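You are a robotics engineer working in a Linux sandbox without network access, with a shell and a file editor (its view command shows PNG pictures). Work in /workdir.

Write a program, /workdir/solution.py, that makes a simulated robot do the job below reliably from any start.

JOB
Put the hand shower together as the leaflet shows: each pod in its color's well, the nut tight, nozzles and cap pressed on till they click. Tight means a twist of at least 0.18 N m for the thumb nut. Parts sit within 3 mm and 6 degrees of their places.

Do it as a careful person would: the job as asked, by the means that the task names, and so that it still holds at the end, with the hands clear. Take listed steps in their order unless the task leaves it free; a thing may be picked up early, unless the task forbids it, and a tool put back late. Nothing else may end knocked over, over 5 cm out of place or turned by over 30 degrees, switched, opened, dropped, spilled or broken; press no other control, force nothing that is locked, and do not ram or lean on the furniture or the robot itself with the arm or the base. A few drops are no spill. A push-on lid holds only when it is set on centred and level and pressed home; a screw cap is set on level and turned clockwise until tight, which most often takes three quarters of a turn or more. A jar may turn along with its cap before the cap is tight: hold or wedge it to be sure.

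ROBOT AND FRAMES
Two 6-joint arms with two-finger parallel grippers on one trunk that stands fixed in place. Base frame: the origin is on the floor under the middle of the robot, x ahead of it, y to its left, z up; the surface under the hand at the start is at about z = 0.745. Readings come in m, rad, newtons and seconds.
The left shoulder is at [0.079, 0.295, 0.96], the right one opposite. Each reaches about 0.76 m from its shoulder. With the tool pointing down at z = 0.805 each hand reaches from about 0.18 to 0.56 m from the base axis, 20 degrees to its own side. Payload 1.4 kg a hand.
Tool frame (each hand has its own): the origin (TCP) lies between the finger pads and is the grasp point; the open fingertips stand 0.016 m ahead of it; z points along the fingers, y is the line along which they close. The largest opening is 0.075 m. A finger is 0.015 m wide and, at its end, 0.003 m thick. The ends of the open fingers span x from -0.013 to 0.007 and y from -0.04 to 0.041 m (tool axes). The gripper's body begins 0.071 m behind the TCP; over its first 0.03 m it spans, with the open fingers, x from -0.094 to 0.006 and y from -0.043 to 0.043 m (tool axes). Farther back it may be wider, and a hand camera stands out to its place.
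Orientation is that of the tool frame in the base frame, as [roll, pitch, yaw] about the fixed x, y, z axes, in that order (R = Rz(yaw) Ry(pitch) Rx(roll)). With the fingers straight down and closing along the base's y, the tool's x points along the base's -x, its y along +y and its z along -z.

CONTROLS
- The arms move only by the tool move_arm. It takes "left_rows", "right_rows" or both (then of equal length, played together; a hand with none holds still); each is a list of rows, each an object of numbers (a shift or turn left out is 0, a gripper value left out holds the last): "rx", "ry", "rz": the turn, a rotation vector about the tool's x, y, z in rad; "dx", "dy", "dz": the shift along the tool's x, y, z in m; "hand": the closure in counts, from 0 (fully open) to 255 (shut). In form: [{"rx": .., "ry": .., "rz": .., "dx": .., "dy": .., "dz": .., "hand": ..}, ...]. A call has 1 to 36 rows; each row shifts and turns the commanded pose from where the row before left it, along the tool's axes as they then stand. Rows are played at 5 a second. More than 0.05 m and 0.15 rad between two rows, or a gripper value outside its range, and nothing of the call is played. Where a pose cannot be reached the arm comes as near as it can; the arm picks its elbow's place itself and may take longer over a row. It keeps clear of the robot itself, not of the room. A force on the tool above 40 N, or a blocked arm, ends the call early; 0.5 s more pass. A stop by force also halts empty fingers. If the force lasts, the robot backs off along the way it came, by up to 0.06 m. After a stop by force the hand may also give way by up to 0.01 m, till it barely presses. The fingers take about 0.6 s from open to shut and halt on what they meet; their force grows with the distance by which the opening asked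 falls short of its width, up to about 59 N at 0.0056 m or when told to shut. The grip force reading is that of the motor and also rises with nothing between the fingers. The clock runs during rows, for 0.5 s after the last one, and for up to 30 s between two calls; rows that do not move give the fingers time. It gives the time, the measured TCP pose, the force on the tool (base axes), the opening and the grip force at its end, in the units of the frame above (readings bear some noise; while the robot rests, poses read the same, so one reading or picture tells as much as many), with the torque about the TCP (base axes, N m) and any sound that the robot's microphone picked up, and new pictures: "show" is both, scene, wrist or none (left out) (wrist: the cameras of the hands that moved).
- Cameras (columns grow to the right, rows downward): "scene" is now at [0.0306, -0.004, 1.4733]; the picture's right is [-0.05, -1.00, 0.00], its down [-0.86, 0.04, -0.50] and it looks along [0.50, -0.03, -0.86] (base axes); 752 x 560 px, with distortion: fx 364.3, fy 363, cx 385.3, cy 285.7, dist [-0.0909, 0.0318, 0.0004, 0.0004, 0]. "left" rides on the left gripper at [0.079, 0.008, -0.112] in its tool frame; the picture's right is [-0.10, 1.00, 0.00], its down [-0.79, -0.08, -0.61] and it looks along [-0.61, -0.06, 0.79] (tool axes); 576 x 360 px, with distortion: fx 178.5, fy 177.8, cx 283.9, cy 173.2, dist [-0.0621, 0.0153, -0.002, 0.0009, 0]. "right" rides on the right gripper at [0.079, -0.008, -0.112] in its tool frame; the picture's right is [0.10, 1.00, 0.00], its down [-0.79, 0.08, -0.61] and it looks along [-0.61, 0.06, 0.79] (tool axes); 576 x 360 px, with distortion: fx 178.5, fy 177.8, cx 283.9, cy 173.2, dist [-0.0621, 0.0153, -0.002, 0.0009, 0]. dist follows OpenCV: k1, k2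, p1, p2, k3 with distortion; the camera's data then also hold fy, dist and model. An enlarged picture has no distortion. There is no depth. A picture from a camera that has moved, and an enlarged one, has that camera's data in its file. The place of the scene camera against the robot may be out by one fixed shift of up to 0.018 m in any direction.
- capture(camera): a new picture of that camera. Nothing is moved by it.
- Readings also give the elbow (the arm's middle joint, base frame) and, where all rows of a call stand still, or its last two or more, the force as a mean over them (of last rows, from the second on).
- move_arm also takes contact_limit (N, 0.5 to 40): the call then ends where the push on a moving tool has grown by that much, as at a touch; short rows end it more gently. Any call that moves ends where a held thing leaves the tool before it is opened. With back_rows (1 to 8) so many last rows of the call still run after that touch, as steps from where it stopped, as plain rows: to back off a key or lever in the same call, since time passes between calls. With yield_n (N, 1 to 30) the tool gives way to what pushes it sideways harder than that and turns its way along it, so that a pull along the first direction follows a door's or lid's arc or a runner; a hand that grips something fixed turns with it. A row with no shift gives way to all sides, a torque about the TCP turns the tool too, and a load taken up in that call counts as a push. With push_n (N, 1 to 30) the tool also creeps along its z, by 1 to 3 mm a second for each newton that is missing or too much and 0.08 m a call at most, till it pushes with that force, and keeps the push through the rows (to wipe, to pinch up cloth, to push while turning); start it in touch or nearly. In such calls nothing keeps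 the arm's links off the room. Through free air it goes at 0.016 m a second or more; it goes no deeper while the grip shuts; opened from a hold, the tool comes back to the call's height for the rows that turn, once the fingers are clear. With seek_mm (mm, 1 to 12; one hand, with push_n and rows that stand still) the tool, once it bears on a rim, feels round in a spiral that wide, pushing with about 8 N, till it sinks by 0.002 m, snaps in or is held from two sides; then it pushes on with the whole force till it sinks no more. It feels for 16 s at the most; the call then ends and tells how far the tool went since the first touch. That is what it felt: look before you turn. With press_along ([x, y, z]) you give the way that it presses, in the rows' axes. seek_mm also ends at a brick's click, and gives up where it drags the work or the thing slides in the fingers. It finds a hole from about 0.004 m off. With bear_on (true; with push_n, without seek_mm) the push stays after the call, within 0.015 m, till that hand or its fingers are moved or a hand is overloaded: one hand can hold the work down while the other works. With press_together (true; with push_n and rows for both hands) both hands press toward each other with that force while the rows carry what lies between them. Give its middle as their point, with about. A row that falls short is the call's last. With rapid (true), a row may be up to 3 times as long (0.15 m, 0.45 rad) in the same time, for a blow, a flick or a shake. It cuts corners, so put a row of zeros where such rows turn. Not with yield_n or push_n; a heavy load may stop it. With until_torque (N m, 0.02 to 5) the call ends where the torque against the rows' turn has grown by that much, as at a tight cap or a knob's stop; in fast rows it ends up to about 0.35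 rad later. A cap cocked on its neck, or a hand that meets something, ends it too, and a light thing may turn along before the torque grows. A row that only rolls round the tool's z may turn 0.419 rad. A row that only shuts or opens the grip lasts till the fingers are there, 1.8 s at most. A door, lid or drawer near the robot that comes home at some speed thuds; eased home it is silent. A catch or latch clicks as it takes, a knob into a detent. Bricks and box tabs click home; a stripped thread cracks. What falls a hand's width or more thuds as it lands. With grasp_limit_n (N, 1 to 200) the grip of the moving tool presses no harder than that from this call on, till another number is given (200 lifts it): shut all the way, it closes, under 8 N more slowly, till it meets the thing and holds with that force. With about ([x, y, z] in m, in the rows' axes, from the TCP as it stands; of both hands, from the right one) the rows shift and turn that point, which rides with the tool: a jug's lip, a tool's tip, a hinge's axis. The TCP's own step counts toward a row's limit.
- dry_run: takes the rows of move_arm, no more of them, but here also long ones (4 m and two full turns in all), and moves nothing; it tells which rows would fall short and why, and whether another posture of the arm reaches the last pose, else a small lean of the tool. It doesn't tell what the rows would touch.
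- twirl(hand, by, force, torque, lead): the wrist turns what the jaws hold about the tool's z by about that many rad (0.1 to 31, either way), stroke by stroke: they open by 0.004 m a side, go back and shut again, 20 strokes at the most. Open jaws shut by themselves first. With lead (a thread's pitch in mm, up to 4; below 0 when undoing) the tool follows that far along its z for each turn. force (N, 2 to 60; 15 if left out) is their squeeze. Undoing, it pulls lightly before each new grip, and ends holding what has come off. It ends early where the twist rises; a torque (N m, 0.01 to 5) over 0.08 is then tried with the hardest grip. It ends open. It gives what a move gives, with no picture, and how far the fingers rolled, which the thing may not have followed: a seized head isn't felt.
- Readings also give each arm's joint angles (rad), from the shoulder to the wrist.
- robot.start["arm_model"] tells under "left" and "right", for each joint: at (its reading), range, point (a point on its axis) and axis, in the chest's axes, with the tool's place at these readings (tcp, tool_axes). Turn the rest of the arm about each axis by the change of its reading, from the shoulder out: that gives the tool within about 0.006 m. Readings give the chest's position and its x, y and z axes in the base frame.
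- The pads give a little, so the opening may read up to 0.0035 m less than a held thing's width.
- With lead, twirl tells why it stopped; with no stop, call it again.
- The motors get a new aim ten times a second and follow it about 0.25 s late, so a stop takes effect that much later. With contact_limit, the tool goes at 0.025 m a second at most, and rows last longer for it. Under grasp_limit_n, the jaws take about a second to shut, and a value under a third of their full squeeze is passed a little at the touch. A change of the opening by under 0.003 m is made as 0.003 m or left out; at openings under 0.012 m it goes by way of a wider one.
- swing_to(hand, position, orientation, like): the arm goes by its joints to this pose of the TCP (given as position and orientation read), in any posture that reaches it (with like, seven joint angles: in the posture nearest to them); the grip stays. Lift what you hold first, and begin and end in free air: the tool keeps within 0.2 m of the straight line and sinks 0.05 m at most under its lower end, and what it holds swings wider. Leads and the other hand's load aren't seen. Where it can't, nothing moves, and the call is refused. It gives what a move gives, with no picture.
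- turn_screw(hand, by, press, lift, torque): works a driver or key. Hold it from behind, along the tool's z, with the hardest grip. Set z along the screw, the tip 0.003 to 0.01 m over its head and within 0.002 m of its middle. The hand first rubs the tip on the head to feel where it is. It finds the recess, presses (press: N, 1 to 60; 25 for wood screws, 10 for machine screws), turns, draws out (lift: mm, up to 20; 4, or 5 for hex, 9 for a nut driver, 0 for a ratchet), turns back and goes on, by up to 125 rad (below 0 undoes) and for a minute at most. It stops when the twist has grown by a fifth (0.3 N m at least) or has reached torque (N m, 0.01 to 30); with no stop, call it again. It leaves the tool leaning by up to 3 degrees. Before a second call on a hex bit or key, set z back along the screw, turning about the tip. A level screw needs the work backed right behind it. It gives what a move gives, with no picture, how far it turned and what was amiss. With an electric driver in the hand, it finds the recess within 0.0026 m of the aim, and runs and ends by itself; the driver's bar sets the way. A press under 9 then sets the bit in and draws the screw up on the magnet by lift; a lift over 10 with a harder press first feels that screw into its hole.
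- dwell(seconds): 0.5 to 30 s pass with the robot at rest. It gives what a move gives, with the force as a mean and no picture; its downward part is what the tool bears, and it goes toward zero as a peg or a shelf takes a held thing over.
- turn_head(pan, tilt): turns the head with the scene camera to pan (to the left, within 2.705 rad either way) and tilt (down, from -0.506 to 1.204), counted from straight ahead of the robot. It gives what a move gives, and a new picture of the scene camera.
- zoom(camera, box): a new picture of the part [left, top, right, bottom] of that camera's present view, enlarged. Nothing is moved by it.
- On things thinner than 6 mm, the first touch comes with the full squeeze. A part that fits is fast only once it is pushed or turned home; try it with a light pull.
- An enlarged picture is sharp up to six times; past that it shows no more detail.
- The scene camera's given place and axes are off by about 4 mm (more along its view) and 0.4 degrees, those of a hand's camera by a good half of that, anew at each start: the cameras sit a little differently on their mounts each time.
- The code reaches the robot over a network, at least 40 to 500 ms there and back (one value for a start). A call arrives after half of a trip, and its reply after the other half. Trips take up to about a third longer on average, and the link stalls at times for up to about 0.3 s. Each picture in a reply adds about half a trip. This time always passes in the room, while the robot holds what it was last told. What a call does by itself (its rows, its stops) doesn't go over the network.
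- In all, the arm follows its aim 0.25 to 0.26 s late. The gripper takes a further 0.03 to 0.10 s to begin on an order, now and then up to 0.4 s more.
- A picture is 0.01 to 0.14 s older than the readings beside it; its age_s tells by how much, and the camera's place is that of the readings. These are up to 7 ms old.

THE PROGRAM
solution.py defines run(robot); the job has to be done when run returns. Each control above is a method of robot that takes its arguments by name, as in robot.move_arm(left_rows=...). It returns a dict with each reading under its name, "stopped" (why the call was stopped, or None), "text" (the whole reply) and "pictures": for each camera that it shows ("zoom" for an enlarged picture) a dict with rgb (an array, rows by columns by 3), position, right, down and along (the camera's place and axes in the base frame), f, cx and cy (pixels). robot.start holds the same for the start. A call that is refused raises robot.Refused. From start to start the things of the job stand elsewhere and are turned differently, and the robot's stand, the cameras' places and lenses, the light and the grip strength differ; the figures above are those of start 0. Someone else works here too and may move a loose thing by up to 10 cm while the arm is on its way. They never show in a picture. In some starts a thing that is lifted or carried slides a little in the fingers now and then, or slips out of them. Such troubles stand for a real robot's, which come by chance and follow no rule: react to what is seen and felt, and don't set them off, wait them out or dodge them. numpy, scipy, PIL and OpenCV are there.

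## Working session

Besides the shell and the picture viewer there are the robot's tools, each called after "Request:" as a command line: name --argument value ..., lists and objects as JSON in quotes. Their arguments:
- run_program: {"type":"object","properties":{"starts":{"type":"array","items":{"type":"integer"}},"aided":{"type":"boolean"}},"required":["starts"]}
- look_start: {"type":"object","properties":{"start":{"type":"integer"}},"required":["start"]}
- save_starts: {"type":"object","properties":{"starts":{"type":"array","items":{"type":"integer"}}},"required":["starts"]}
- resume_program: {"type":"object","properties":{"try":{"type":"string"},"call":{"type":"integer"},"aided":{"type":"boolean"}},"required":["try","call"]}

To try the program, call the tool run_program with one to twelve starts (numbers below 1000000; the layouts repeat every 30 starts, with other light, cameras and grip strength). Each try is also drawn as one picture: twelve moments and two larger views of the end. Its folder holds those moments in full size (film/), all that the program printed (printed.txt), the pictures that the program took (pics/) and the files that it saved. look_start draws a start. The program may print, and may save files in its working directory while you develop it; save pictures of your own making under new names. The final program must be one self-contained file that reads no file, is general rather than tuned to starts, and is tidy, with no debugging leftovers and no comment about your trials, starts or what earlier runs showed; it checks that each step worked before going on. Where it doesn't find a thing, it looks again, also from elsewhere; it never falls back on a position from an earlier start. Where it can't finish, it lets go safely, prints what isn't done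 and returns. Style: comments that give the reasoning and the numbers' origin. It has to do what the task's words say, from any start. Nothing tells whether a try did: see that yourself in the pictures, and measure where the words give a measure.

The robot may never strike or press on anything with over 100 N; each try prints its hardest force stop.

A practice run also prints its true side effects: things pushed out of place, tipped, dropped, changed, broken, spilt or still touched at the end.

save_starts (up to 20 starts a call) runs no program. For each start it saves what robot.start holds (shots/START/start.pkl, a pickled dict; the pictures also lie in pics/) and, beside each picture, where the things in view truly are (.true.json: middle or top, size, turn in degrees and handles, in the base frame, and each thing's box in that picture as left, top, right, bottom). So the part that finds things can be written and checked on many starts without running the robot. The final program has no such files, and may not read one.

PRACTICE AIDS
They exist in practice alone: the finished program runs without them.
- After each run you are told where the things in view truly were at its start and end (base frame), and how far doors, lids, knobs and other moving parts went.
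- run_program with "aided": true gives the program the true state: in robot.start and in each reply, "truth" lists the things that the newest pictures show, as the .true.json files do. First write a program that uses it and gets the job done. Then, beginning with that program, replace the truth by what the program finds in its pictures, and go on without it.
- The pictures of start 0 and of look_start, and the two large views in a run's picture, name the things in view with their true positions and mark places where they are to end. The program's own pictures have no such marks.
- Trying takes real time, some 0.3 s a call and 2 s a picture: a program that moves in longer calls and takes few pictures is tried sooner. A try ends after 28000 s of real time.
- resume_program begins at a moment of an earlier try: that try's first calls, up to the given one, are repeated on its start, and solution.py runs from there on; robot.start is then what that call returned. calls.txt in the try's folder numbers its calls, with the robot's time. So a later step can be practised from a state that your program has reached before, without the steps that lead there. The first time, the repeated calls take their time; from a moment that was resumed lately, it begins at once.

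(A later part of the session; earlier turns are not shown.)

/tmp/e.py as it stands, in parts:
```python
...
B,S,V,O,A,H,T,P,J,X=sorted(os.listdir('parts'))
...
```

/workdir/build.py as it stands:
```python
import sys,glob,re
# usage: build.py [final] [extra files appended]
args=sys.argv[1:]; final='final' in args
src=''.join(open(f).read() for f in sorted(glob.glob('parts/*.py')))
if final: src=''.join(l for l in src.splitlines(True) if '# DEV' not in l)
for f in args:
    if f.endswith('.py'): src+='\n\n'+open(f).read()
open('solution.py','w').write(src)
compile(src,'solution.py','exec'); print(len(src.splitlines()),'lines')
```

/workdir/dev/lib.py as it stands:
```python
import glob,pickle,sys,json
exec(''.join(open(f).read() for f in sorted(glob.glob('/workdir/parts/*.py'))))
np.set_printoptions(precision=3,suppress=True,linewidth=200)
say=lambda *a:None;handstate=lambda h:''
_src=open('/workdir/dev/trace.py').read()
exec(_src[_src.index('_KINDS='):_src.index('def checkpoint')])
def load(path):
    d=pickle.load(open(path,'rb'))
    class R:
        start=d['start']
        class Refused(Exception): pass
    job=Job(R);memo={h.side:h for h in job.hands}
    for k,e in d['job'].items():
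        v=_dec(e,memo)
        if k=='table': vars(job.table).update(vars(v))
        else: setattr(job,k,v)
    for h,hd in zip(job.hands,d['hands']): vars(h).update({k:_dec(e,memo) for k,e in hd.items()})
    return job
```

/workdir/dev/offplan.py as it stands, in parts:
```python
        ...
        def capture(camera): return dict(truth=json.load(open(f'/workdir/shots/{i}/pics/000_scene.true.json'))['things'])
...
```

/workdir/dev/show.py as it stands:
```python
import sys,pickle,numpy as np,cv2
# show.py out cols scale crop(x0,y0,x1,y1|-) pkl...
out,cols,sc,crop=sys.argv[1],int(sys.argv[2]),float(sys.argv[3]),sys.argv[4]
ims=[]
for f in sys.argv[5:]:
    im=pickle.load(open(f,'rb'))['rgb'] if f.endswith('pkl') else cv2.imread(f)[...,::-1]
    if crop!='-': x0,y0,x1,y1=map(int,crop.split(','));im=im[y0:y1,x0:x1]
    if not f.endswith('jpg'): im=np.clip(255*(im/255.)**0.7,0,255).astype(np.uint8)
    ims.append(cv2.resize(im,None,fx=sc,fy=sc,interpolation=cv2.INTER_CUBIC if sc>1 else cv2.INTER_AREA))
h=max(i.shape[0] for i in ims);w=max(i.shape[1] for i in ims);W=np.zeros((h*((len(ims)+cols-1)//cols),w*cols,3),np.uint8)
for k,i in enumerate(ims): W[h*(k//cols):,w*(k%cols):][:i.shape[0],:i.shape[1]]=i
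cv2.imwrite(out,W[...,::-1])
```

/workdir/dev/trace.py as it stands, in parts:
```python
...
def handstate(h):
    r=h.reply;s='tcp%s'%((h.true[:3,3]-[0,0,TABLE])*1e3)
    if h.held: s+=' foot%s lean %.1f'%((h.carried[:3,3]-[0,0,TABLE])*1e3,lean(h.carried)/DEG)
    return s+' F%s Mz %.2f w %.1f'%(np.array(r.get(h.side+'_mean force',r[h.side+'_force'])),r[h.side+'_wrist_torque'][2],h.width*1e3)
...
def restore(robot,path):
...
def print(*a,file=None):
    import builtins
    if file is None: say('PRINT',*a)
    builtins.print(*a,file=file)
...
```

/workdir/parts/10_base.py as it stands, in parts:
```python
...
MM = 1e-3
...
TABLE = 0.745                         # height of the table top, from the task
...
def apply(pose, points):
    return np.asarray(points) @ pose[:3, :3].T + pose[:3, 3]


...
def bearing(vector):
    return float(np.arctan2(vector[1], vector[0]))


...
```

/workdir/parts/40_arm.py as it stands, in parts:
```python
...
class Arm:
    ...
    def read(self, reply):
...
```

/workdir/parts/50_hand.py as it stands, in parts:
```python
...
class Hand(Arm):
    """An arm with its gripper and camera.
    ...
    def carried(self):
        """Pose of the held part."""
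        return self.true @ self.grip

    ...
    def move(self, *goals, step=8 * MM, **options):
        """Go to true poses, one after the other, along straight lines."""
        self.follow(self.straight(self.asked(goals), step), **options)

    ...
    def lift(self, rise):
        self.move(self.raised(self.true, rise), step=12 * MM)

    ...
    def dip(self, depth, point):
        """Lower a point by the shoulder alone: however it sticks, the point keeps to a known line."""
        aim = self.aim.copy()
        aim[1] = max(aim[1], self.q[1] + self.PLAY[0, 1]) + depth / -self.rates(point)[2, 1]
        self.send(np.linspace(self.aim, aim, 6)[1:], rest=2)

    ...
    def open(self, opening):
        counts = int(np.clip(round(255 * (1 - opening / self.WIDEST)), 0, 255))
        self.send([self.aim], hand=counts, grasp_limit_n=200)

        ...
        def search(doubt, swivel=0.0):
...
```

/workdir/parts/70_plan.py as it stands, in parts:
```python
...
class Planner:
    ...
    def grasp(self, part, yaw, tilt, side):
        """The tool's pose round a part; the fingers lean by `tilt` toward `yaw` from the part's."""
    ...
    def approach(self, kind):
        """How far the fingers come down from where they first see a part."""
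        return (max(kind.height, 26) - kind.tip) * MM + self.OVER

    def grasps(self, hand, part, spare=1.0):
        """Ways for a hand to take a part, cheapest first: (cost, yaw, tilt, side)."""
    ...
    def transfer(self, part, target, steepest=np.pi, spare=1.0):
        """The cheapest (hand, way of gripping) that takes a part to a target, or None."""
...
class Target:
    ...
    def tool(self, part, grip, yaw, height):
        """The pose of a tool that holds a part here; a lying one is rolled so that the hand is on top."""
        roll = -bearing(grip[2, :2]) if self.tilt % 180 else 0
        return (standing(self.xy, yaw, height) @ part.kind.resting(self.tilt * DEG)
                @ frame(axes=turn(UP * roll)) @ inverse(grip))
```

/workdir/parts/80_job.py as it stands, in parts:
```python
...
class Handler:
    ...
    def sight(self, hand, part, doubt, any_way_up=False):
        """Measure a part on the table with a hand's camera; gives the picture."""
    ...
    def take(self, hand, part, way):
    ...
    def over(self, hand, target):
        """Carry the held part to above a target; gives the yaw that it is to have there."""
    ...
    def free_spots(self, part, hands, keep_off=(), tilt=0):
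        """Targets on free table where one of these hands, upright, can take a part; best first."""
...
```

```bash
cd /workdir && ./py dev/show.py v/a.png 4 0.75 - runs/036_start32/fit/{600,603,607,611,613,619,622,624,627,630,651,653}.jpg; awk '/CHECKPOINT assemble nozzle/{c++} c>=3' runs/036_start5/log.txt | grep -E "take|put|shut|feel|PRINT Tr|recogn|move to.*foot" | grep -v '!!' | cut -c1-170 | head -60
```

```text
627  1506   take right nozzle@[ 262.9 -479.7] (-0.7077,0,1)
630  1519     recognise True 180 -0
630  1519    take right nozzle@[ 265.8 -486.5]/180 (-1.519,0.8727,1)
633  1536      recognise False 180 0
639  1558     shut tcp[ 271.6 -479.0   17.4] F[ 0.3 -0.1 -0.1] Mz -0.04 w 19.6
640  1560     move to [ 271.6 -479.0   62.4] tcp[ 275.8 -480.4   66.4] foot[ 276.1 -485.3   65.6] lean 178.8 F[-1.6  1.0  0.9] Mz 0.01 w 19.6
641  1560     feel q0.52 dx [ 0.5  0.6 -2.5 -0.0  0.6  0.2] grip [-2.0  0.6  1.8]
641  1560    put right T[ 320.0 -470.0]/92
641  1560  PRINT Trouble: the nozzle cannot be set down as it is held.
642  1563   move to [ 274.2 -478.8  121.4] tcp[ 278.0 -479.8  125.4] foot[ 278.7 -482.4  125.8] lean 177.5 F[-0.4  0.8  0.4] Mz 0.02 w 19.6
642  1563   put right T[ 268.8 -484.0]/180
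644  1565    feel q0.49 dx [ 0.1  0.1 -0.0 -0.0  0.2  0.2] grip [-2.0  0.6  1.8]
645  1568    move to [ 268.0 -481.4   24.2] tcp[ 264.7 -479.3   19.5] foot[ 265.4 -481.9   19.9] lean 178.4 F[0.4 0.4 1.4] Mz -0.02 w 19.6
646  1569    move to [ 268.0 -481.4   11.2] tcp[ 266.3 -481.7   15.0] foot[ 267.1 -484.2   15.4] lean 178.2 F[-3.3  9.9 17.9] Mz 0.05 w 19.6
650  1574    recognise False 180 -179
658  1592   take right nozzle@[ 260.1 -483.0] (-0.2021,0,1)
662  1614     recognise False 0 -0
671  1639    shut tcp[ 261.4 -487.0   24.7] F[-0.6  0.4 -0.1] Mz 0.02 w 19.6
672  1642    move to [ 261.4 -487.0   69.7] tcp[ 262.5 -486.8   72.0] foot[ 260.8 -486.6   47.2] lean 0.2 F[-0.2  0.3  0.3] Mz 0.00 w 19.6
673  1642    feel q0.12 dx [-9.3 -0.9  1.1  0.2 -0.9 -1.3] grip [ 0.5  0.3 23.2]
675  1649   feel q0.46 dx [ 0.2 -0.0 -0.1 -0.0 -2.4 -0.0] grip [ 0.2  0.3 23.1]
677  1655    move to [440.7 -46.8  84.8] tcp[440.9 -47.9  83.5] foot[438.4 -45.5  60.7] lean 0.2 F[-1.6 -0.2 -0.7] Mz -0.02 w 20.4
678  1655     feel q0.15 dx [ 0.5  1.2  8.1 -0.0 -1.3  0.1] grip [ 2.6  0.0 21.4]
679  1662    move to [440.6 -45.3  84.3] tcp[442.7 -44.1  83.8] foot[440.7 -42.2  62.4] lean 0.1 F[-1.5 -1.3 -1.2] Mz 0.04 w 20.4
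680  1662     feel q0.52 dx [-0.0  0.0  0.1  0.0  0.1  0.0] grip [ 2.6  0.0 21.5]
682  1668     feel q0.53 dx [-0.0  0.1  0.1  0.0 -0.0  0.0] grip [ 2.6  0.1 21.5]
684  1675     feel q0.51 dx [-0.1  0.0  0.1  0.0 -0.0  0.0] grip [ 2.5  0.1 21.6]
686  1681     feel q0.51 dx [ 0.0 -0.0 -0.1  0.0  0.1 -0.0] grip [ 2.6  0.1 21.5]
688  1686     feel q0.48 dx [-0.0 -0.0  0.1  0.0  0.0 -0.0] grip [ 2.5  0.1 21.6]
693  1696     feel q0.44 dx [ 0.3 -0.0 -0.1  0.0 -0.6 -0.0] grip [ 2.7  0.1 21.5]
694  1702   move to [435.9 -48.4  87.5] tcp[435.7 -49.1  84.1] foot[433.2 -47.6  62.6] lean 2.1 F[-0.6 -1.2 -0.2] Mz -0.02 w 20.4
696  1708    move to [440.7 -45.3  83.5] tcp[441.5 -44.4  83.4] foot[439.4 -42.2  62.0] lean 0.1 F[1.7 1.3 0.3] Mz 0.02 w 20.4
697  1708     feel q0.50 dx [-0.4  0.1  0.4  0.0 -1.1  0.0] grip [ 2.0  0.1 21.9]
699  1714     feel q0.50 dx [-0.1 -0.0  0.2  0.0 -0.5  0.0] grip [ 1.8  0.1 22.1]
700  1719    move to [440.8 -46.7  84.0] tcp[440.6 -46.9  82.9] foot[438.8 -44.9  60.9] lean 0.1 F[-1.7 -2.2 -0.7] Mz 0.00 w 20.4
701  1719     feel q0.55 dx [-0.1  0.0  0.2  0.0 -0.1  0.0] grip [ 1.7  0.1 22.3]
703  1725     feel q0.53 dx [-0.1  0.0  0.2  0.0 -0.0  0.0] grip [ 1.6  0.1 22.5]
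705  1731     feel q0.53 dx [ 0.0 -0.0  0.0  0.0  0.0  0.0] grip [ 1.6  0.1 22.5]
707  1737     feel q0.51 dx [ 0.0 -0.0 -0.0  0.0 -0.0  0.0] grip [ 1.6  0.1 22.5]
709  1743     feel q0.50 dx [ 0.0  0.0 -0.1  0.0 -0.0  0.0] grip [ 1.6  0.1 22.3]
711  1748     feel q0.52 dx [-0.0  0.0  0.1  0.0 -0.2  0.0] grip [ 1.6  0.1 22.4]
713  1756     feel q0.53 dx [-0.0  0.0  0.1  0.0 -0.1  0.0] grip [ 1.5  0.1 22.5]
715  1764     feel q0.54 dx [-0.0 -0.0  0.1  0.0  0.0  0.0] grip [ 1.5  0.1 22.6]
720  1774     feel q0.44 dx [-0.1  0.0  0.0  0.0  0.1  0.0] grip [ 1.4  0.1 22.6]
721  1780   move to [435.5 -48.3  88.5] tcp[434.8 -48.5  87.2] foot[432.5 -46.9  64.7] lean 1.8 F[2.2 0.9 0.5] Mz 0.04 w 20.4
723  1786    move to [440.7 -44.8  84.5] tcp[440.3 -44.8  84.2] foot[438.6 -42.9  61.7] lean 0.2 F[-1.9 -1.9  0.1] Mz -0.01 w 20.4
724  1786     feel q0.52 dx [ 0.1 -0.0 -0.1  0.0  0.4  0.0] grip [ 1.7  0.1 22.4]
726  1792     feel q0.54 dx [ 0.0  0.0 -0.1  0.0  0.0  0.0] grip [ 1.7  0.1 22.3]
728  1798     feel q0.53 dx [ 0.0 -0.0 -0.1  0.0  0.1  0.0] grip [ 1.8  0.1 22.2]
730  1803     feel q0.54 dx [ 0.1  0.0 -0.1  0.0 -0.1  0.0] grip [ 1.8  0.1 22.1]
732  1808     feel q0.53 dx [-0.0 -0.0  0.1  0.0  0.1  0.0] grip [ 1.8  0.1 22.2]
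734  1815     feel q0.52 dx [-0.0 -0.0  0.0  0.0 -0.1  0.0] grip [ 1.8  0.1 22.2]
736  1823     feel q0.53 dx [-0.0  0.0  0.1  0.0 -0.1  0.0] grip [ 1.8  0.1 22.3]
737  1823     feel q0.51 dx [-0.1 -0.0  0.1  0.0 -0.0  0.0] grip [ 1.7  0.1 22.4]
738  1829   move to [437.6 -43.2  88.3] tcp[437.3 -45.1  85.2] foot[434.6 -43.2  63.0] lean 2.4 F[ 0.8  1.2 -0.3] Mz -0.04 w 20.4
738  1829  PRINT Trouble: the nozzle does not go home.
739  1831   move to [437.3 -45.1 127.5] tcp[437.2 -46.0 123.3] foot[434.3 -44.3 101.1] lean 3.0 F[ 3.7  1.4 -0.2] Mz -0.02 w 20.4
739  1831   put right T[ 259.7 -486.4]/0
741  1836    feel q0.57 dx [-0.1  0.1  0.1  0.0 -0.3  0.0] grip [ 1.5  0.1 22.6]
742  1839    move to [ 261.4 -488.2   30.5] tcp[ 259.6 -487.3   28.9] foot[ 257.7 -485.4    6.5] lean 0.5 F[ 0.1 -0.5  2.1] Mz 0.01 w 20.4
```

View /workdir/v/a.png

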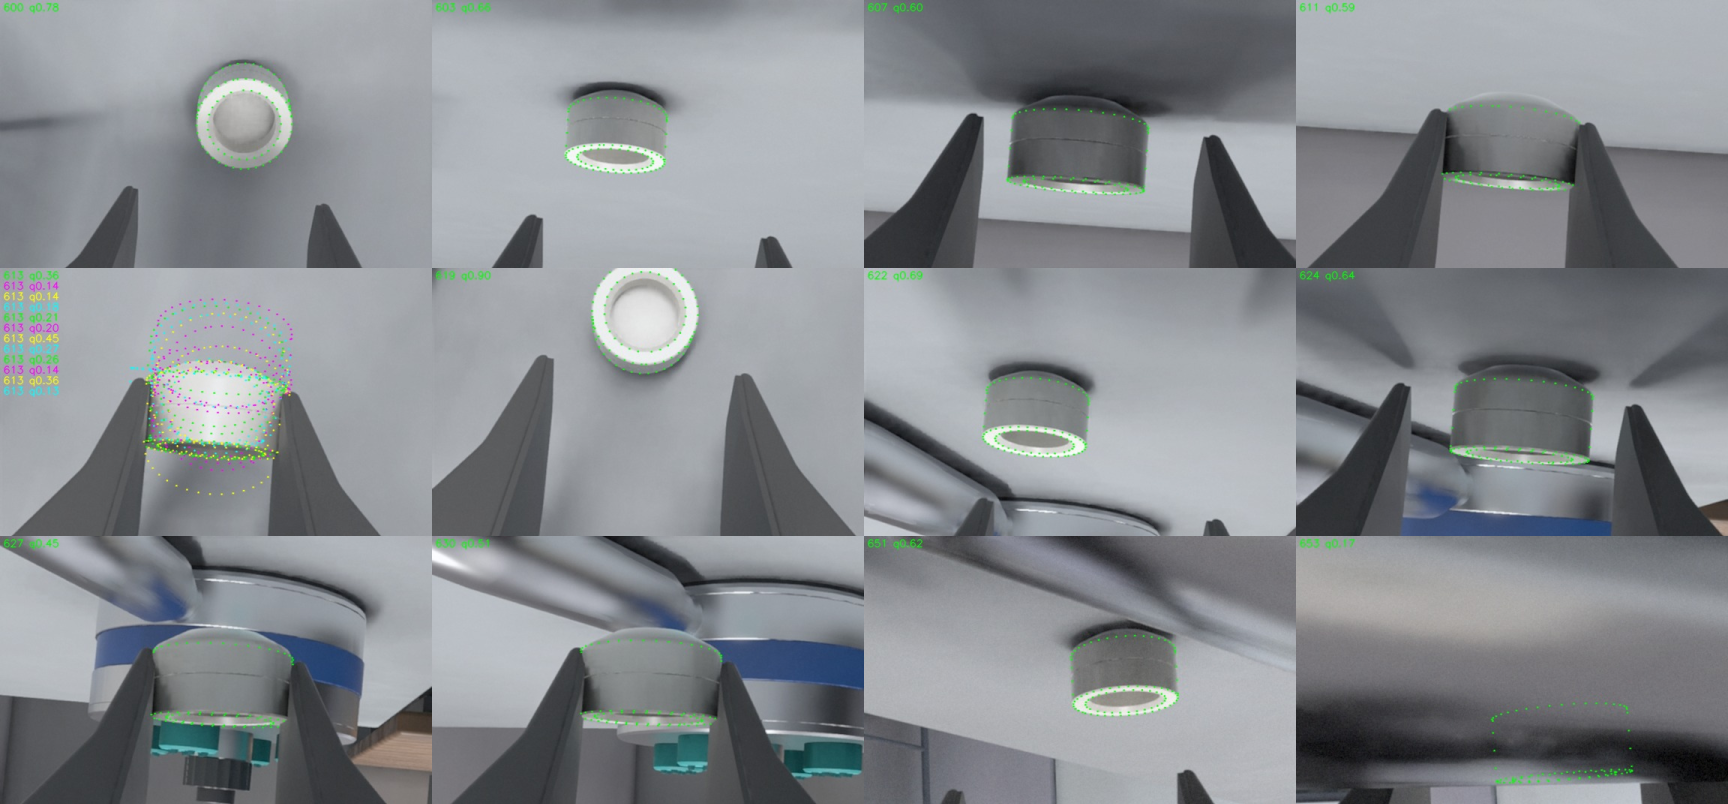

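```bash
cd /workdir && cat > dev/l3.py <<'EOF'
import glob,re,collections
C=collections.Counter();N=0
for d in sorted(glob.glob('runs/0*_start*')):
    if d[5:8] not in ('019','020','021','022','023','024','027','032','034'): continue
    try: L=open(d+'/log.txt').read().splitlines()
    except: continue
    if not any(' take ' in l for l in L): continue
    N+=1;k=None;ev=[]
    for l in L:
        m=re.search(r' take \w+ ([a-z ]+)@',l)
        if m: k=m.group(1)
        if 'STOPPED' in l and 'left the tool' in l: C[k]+=1;ev.append(k+':'+l.split()[0])
        if 'PRINT' in l and 'shifted' in l: ev.append('(shift %s)'%k)
        m=re.search(r'take .*@.*/(\d+) ',l)
        if m: ev.append('/'+m.group(1))
    if ev: print(d[5:],ev)
print(N,C)
EOF
python3 dev/l3.py; cat > /tmp/t.py <<'EOF'
import pickle,sys
for f in sys.argv[2:]:
    d=pickle.load(open(f,'rb'));print(f[-7:],[(t['centre'],t['tilt']) for t in d['truth'] if sys.argv[1] in t['name']])
EOF
./py /tmp/t.py cap runs/036_start32/fit/{607,611,613,619,624,627}.pkl; grep -E "^61[2-9]" runs/036_start32/log.txt | grep measure | cut -c1-200
```

```text
020_start90 ['spacer ring:123']
024_start115 ['(shift black pod)', '(shift black pod)', 'face plate:400']
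027_start134 ['(shift body)']
027_start135 ['(shift nozzle)']
027_start139 ['/90', '/90']
027_start141 ['spacer ring:128']
027_start144 ['/90', '/90', '/90', '/90', '/90', '/90', '/90', '/90', '/90', '/90']
027_start145 ['(shift black pod)', 'face plate:303']
027_start146 ['thumb nut:311']
027_start147 ['/180', '/180']
032_start156 ['(shift body)', '/61', '/61']
032_start157 ['(shift white pod)']
032_start159 ['(shift orange pod)']
034_start164 ['spacer ring:151', 'face plate:277']
034_start167 ['spacer ring:148']
034_start170 ['thumb nut:482']
034_start178 ['(shift black pod)']
034_start190 ['(shift black pod)']
034_start192 ['spacer ring:178', 'face plate:334']
48 Counter({'spacer ring': 5, 'face plate': 4, 'thumb nut': 2})
607.pkl [([0.498, -0.402, 0.752], 180)]
611.pkl [([0.501, -0.403, 0.802], 179)]
613.pkl [([0.275, -0.109, 0.804], 89)]
619.pkl [([0.292, -0.124, 0.752], 180)]
624.pkl [([0.292, -0.124, 0.752], 180)]
627.pkl [([0.298, -0.122, 0.803], 176)]
619  1332     measure cap q0.90 dx [ 3.7 -5.6 -0.0 -6.9 13.2 -3.6 -0.3 -0.5 -0.9] at [ 293.7 -113.4] -59.9 err [ 5.2 13.5 -4.1 -1.7  1.1 -2.6]
```

```bash
cd /workdir
ls runs/036_start32/ck_59* runs/036_start5/ck_62*; cat > dev/e41.py <<'EOF'
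def run(robot):
    job=restore(robot,'/workdir/runs/036_start32/ck_596.pkl');T=job.table;spy=job.robot
    def tell(tag,hand):
        r=spy.capture(camera=hand.side);print(tag,[(np.round(t['centre'],4).tolist(),t['tilt']) for t in r['truth'] if 'cap' in t['name']],handstate(hand))
    cap=T.loose[0]
    for want in (90,85,80):
        try:
            hand=job.hands[1];way=job.planner.grasps(hand,cap)[0][1:]
            try: job.approach(hand,cap,job.planner.grasp(cap,*way))
            except Tipped as e: print(e)
            if cap.tilt!=180: break
            for tg in job.free_spots(cap,[hand],(),90):
                ch=job.planner.transfer(cap,tg)
                if ch: break
            hand=ch[0];job.take(hand,cap,ch[1]);yaw=job.over(hand,tg);tg.tilt=want;tell('over',hand)
            hand.move(tg.tool(cap,hand.grip,yaw,8*MM),step=10*MM);tell('8mm',hand)
            for k in range(6):
                hand.dip(3*MM,Hand.TIP);tell('dip',hand)
                if hand.force[2]>3: break
            cap.xy=apply(hand.carried,cap.kind.waist)[:2];cap.tilt=90;cap.yaw=bearing(hand.carried[:2,2])
            hand.open(hand.width+9*MM);hand.held=None;tell('open',hand)
            hand.lift(40*MM);tell('lifted',hand)
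            job.sight(hand,cap,8*MM,any_way_up=True)
        except (Trouble,Tipped) as e: print('T',e)
EOF
python3 build.py dev/trace.py dev/e41.py
```

```text
runs/036_start32/ck_596.pkl
runs/036_start5/ck_627.pkl
2230 lines
```

Request:
resume_program --try "036_start32" --call 596 --aided true

```text
start 32: the program ran to its end; ended at 1362 s after 50 calls; force stops 0; side effects: none; picture: runs/037_start32/film.png
truly, at the start (base frame, m): hand shower body middle [0.515, -0.021, 0.783], turned -84.0 degrees; white filter pod middle [0.273, 0.134, 0.758], turned 12.0 degrees; black filter pod middle [0.251, -0.074, 0.758], turned -8.0 degrees; orange filter pod middle [0.353, 0.454, 0.758], turned -110.0 degrees; spacer ring middle [0.533, 0.233, 0.754], turned 104.0 degrees; spreader plate middle [0.275, 0.234, 0.754], turned 96.0 degrees; rotor middle [0.525, 0.426, 0.752], turned 5.0 degrees; face plate middle [0.527, -0.282, 0.76], turned -180.0 degrees; spray nozzle middle [0.298, -0.046, 0.754], turned 163.0 degrees; spray nozzle middle [0.364, -0.276, 0.754], turned 62.0 degrees; spray nozzle middle [0.354, 0.128, 0.754], turned 104.0 degrees; spray nozzle middle [0.356, -0.207, 0.754], turned 27.0 degrees; thumb nut middle [0.396, -0.022, 0.754], turned -5.0 degrees; center cap middle [0.26, -0.235, 0.752], turned -161.0 degrees
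truly, at the end (base frame, m): hand shower body middle [0.332, -0.01, 0.783], turned -76.0 degrees; white filter pod middle [0.34, 0.069, 0.764], turned 71.0 degrees; black filter pod middle [0.294, 0.082, 0.764], turned 3.0 degrees; orange filter pod middle [0.305, 0.035, 0.764], turned 122.0 degrees; spacer ring middle [0.313, 0.062, 0.771], turned 61.0 degrees; spreader plate middle [0.313, 0.062, 0.786], turned 65.0 degrees; rotor middle [0.312, 0.062, 0.787], turned -113.0 degrees; face plate middle [0.313, 0.062, 0.796], turned 15.0 degrees; spray nozzle middle [0.322, 0.028, 0.801], turned -108.0 degrees; spray nozzle middle [0.304, 0.096, 0.802], turned -144.0 degrees; spray nozzle middle [0.279, 0.053, 0.801], turned -15.0 degrees; spray nozzle middle [0.347, 0.071, 0.802], turned -31.0 degrees; thumb nut middle [0.313, 0.062, 0.82], turned 86.0 degrees; center cap middle [0.415, -0.325, 0.752], turned -94.0 degrees; glass shade middle [0.497, -0.58, 0.775], turned -90.0 degrees; glass shade middle [0.32, -0.595, 0.775], turned -73.0 degrees
the cap lies 180 degrees from upright
over [([0.475, -0.348, 0.812], 91)] tcp[ 487.5 -355.6   80.0] foot[ 487.7 -353.5   70.8] lean 90.0 F[-3.0  1.6  0.4] Mz 0.00 w 23.8
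8mm [([0.478, -0.347, 0.771], 91)] tcp[ 490.1 -354.8   38.6] foot[ 490.4 -352.8   29.4] lean 90.1 F[-0.2 -0.1  1.7] Mz 0.01 w 23.8
dip [([0.478, -0.347, 0.771], 91)] tcp[ 490.0 -354.9   38.5] foot[ 490.3 -352.9   29.3] lean 90.1 F[-0.6  1.2  2.7] Mz 0.05 w 23.8
dip [([0.478, -0.347, 0.77], 91)] tcp[ 489.9 -354.8   38.3] foot[ 490.2 -352.8   29.1] lean 90.1 F[0.1 0.8 2.9] Mz 0.07 w 23.8
dip [([0.478, -0.347, 0.77], 91)] tcp[ 490.0 -354.7   38.2] foot[ 490.3 -352.7   29.0] lean 89.9 F[-0.5  1.5  3.6] Mz 0.06 w 23.8
dip [([0.478, -0.347, 0.77], 91)] tcp[ 490.0 -354.6   37.8] foot[ 490.3 -352.6   28.6] lean 90.0 F[-0.2  1.3  4.6] Mz 0.11 w 23.8
open [([0.476, -0.329, 0.752], 180)] tcp[ 487.1 -353.3   31.9] F[-0.1  1.1  3.0] Mz 0.07 w 32.7
lifted [([0.476, -0.329, 0.752], 180)] tcp[ 485.4 -350.1   71.0] F[ 0.1 -0.2 -0.6] Mz 0.00 w 32.7
T the cap lies 180 degrees from upright
T the cap cannot be set down as it is held
T the cap is not where it was
```

```bash
cd /workdir && grep -vE "busyness" runs/037_start32/log.txt | cut -c1-170 | sed -n 12,60p; cat > /tmp/t.py <<'EOF'
exec(open('/workdir/dev/lib.py').read())
job=load('runs/036_start32/ck_596.pkl');T=job.table
f=sorted(glob.glob('runs/036_start32/fit/view*.jpg'));f=[x for x in f if int(x[-7:-4])<596][-1]
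im=cv2.imread(f)
im[T.bare>0]=im[T.bare>0]*[1,1,0.8]
for x,y,_,r,top in T.others:
    cv2.circle(im,(int((0.7-y)*1e3),int((0.95-x)*1e3)),10,(0,0,255) if top>TABLE+0.1 else (0,255,255),1)
cv2.imwrite('v/a.png',im)
EOF
./py /tmp/t.py; ls runs/037_start32/film
```

```text
  9  1293   move to [ 499.5 -406.0   17.4] tcp[ 499.6 -402.7   16.2] F[-0.2  0.3 -0.1] Mz 0.01 w 39.5
 10  1293   measure cap q0.61 dx [-0.7  0.1 -0.0  2.0 -0.3 -0.5  0.2  0.1 -0.0] at [ 505.7 -407.4] 0.0 err [11.8 -0.3 -0.3 -1.3  1.5 -1.7]
 11  1296   move to [ 498.8 -408.0   18.2] tcp[ 498.2 -403.2   16.2] F[ 0.5  1.3 -0.5] Mz 0.00 w 39.5
 12  1296   measure cap q0.57 dx [ 0.1 -0.5 -0.0 -0.0  0.3 -0.1 -0.0  0.0  0.0] at [ 505.7 -407.9] 0.0 err [11.8  0.0 -0.4 -1.3  1.6 -1.7]
 13  1299   inch [ 0.5 -3.0] tcp[ 497.2 -406.3   15.9] F[0.0 0.2 0.1] Mz 0.01 w 39.5
 14  1301   shut tcp[ 497.2 -406.5   16.0] F[ 0.0  0.5 -0.2] Mz 0.01 w 23.8
 15  1303   move to [ 497.2 -406.5   61.0] tcp[ 501.0 -405.1   65.6] foot[ 509.4 -407.1   64.1] lean 179.3 F[-1.0  0.1 -0.2] Mz 0.00 w 23.8
 16  1303   feel q0.60 dx [ 0.0  0.0  0.8  0.0  0.1 -0.6] grip [-4.4  0.1  8.3]
 17  1310  travel right to [ 484.9 -360.0   71.7] tcp[ 487.5 -355.6   80.0] foot[ 487.7 -353.5   70.8] lean 90.0 F[-3.0  1.6  0.4] Mz 0.00 w 23.8
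 18  1310  PRINT over [([0.475, -0.348, 0.812], 91)] tcp[ 487.5 -355.6   80.0] foot[ 487.7 -353.5   70.8] lean 90.0 F[-3.0  1.6  0.4] Mz 0.00 w 23.8
 19  1312  move to [ 484.9 -360.0   29.7] tcp[ 490.1 -354.8   38.6] foot[ 490.4 -352.8   29.4] lean 90.1 F[-0.2 -0.1  1.7] Mz 0.01 w 23.8
 20  1312  PRINT 8mm [([0.478, -0.347, 0.771], 91)] tcp[ 490.1 -354.8   38.6] foot[ 490.4 -352.8   29.4] lean 90.1 F[-0.2 -0.1  1.7] Mz 0.01 w 23.8
 21  1314  dip 0.003 [ 1.0  0.0 15.5] tcp[ 490.0 -354.9   38.5] foot[ 490.3 -352.9   29.3] lean 90.1 F[-0.6  1.2  2.7] Mz 0.05 w 23.8
 22  1314  PRINT dip [([0.478, -0.347, 0.771], 91)] tcp[ 490.0 -354.9   38.5] foot[ 490.3 -352.9   29.3] lean 90.1 F[-0.6  1.2  2.7] Mz 0.05 w 23.8
 23  1316  dip 0.003 [ 1.0  0.0 15.5] tcp[ 489.9 -354.8   38.3] foot[ 490.2 -352.8   29.1] lean 90.1 F[0.1 0.8 2.9] Mz 0.07 w 23.8
 24  1316  PRINT dip [([0.478, -0.347, 0.77], 91)] tcp[ 489.9 -354.8   38.3] foot[ 490.2 -352.8   29.1] lean 90.1 F[0.1 0.8 2.9] Mz 0.07 w 23.8
 25  1318  dip 0.003 [ 1.0  0.0 15.5] tcp[ 490.0 -354.7   38.2] foot[ 490.3 -352.7   29.0] lean 89.9 F[-0.5  1.5  3.6] Mz 0.06 w 23.8
 26  1318  PRINT dip [([0.478, -0.347, 0.77], 91)] tcp[ 490.0 -354.7   38.2] foot[ 490.3 -352.7   29.0] lean 89.9 F[-0.5  1.5  3.6] Mz 0.06 w 23.8
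 27  1321  dip 0.003 [ 1.0  0.0 15.5] tcp[ 490.0 -354.6   37.8] foot[ 490.3 -352.6   28.6] lean 90.0 F[-0.2  1.3  4.6] Mz 0.11 w 23.8
 28  1321  PRINT dip [([0.478, -0.347, 0.77], 91)] tcp[ 490.0 -354.6   37.8] foot[ 490.3 -352.6   28.6] lean 90.0 F[-0.2  1.3  4.6] Mz 0.11 w 23.8
 30  1322  PRINT open [([0.476, -0.329, 0.752], 180)] tcp[ 487.1 -353.3   31.9] F[-0.1  1.1  3.0] Mz 0.07 w 32.7
 31  1324  move to [ 487.1 -353.3   71.9] tcp[ 485.4 -350.1   71.0] F[ 0.1 -0.2 -0.6] Mz 0.00 w 32.7
 32  1324  PRINT lifted [([0.476, -0.329, 0.752], 180)] tcp[ 485.4 -350.1   71.0] F[ 0.1 -0.2 -0.6] Mz 0.00 w 32.7
 33  1324  recognise True 180 91
 33  1324  measure cap q0.91 dx [-1.8 12.4 -0.0  0.6 -7.2 -2.1 -0.1 -0.7  0.4] at [ 488.4 -332.2] 90.6 err [12.4 -7.2 -2.5 -1.4  0.9 -1.3]
 33  1324  PRINT T the cap lies 180 degrees from upright
 33  1324  approach right cap@[ 488.4 -332.2]/180 [ 489.4 -332.3   18.0]
 34  1332   travel right to [ 489.4 -332.3   56.0] tcp[ 490.7 -329.4   54.7] F[-0.4  0.1 -0.2] Mz 0.01 w 32.7
 36  1333   recognise False 180 91
 36  1333   measure cap q0.83 dx [-0.6 -0.9 -0.0  0.8  1.4  0.3  0.1  0.0 -0.0] at [ 487.9 -333.1] 90.6 err [13.1 -5.9 -2.2 -1.3  0.9 -1.4]
 36  1333  take right cap@[ 487.9 -333.1]/180 (-1.648,0.8727,1)
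 36  1333   approach right cap@[ 487.9 -333.1]/180 [ 480.9 -332.7   17.4]
 37  1340    travel right to [ 435.7 -329.7   55.4] tcp[ 430.0 -328.8   50.8] F[-0.3 -0.2 -2.1] Mz -0.03 w 38.8
 39  1341    recognise False 180 91
 39  1341    measure cap q0.65 dx [ 0.5 -1.9 -0.0 -0.8  3.0  2.2 -0.2  0.5  0.5] at [ 488.4 -335.0] 90.6 err [12.3 -2.9 -0.1 -1.5  1.4 -0.8]
 40  1347   move to [ 481.4 -334.5   17.4] tcp[ 482.4 -330.3   15.5] F[ 0.4  0.5 -0.7] Mz 0.05 w 38.8
 41  1347   measure cap q0.62 dx [-0.6 -0.3 -0.0  2.0  0.7 -0.5  0.0  0.1  0.1] at [ 487.8 -335.2] 90.6 err [14.3 -2.2 -0.6 -1.5  1.4 -0.8]
 42  1350   move to [ 480.1 -337.6   18.8] tcp[ 480.2 -332.4   16.8] F[-0.5  0.0 -0.7] Mz 0.02 w 38.8
 43  1350   measure cap q0.61 dx [-0.1 -0.2 -0.0 -0.0  0.1  0.0  0.0  0.0  0.0] at [ 487.7 -335.4] 90.6 err [14.3 -2.0 -0.5 -1.4  1.4 -0.7]
 44  1354   inch [ 0.2 -2.6] tcp[ 479.9 -335.4   16.9] F[ 0.4  0.4 -0.9] Mz 0.04 w 38.8
 45  1355   shut tcp[ 480.0 -335.5   17.0] F[ 0.3  0.0 -0.3] Mz 0.02 w 23.8
 46  1357   move to [ 480.0 -335.5   62.0] tcp[ 482.0 -333.0   65.8] foot[ 489.7 -333.6   63.4] lean 179.2 F[-0.6 -2.4  1.0] Mz 0.03 w 23.8
 47  1357   feel q0.54 dx [ 3.8  0.5 -5.1  0.1 -0.5 -1.5] grip [0.8 0.6 2.4]
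 47  1357  PRINT T the cap cannot be set down as it is held
 47  1357  approach right cap@[ 487.7 -335.4]/180 [ 488.7 -335.5   18.0]
 48  1360   travel right to [ 488.7 -335.5   56.0] tcp[ 489.1 -330.0   56.7] foot[ 488.3 -329.3   54.4] lean 130.5 F[-2.0  0.8  0.2] Mz -0.03 w 23.8
 50  1361   recognise False 180 91
 50  1361   measure cap q0.18 dx [ 0.6  3.3 -0.0 -1.0 -5.9 -0.6  0.0 -0.1  0.6] at [ 487.7 -335.4] 90.6 err [14.3 -2.0 -0.5 -1.4  1.4 -0.7]
 50  1361  !! approach Trouble('the cap is not where it was')
00_0s.png
01_64s.png
02_103s.png
03_149s.png
04_223s.png
05_325s.png
06_411s.png
07_576s.png
08_805s.png
09_1059s.png
10_1177s.png
11_1362s.png
```

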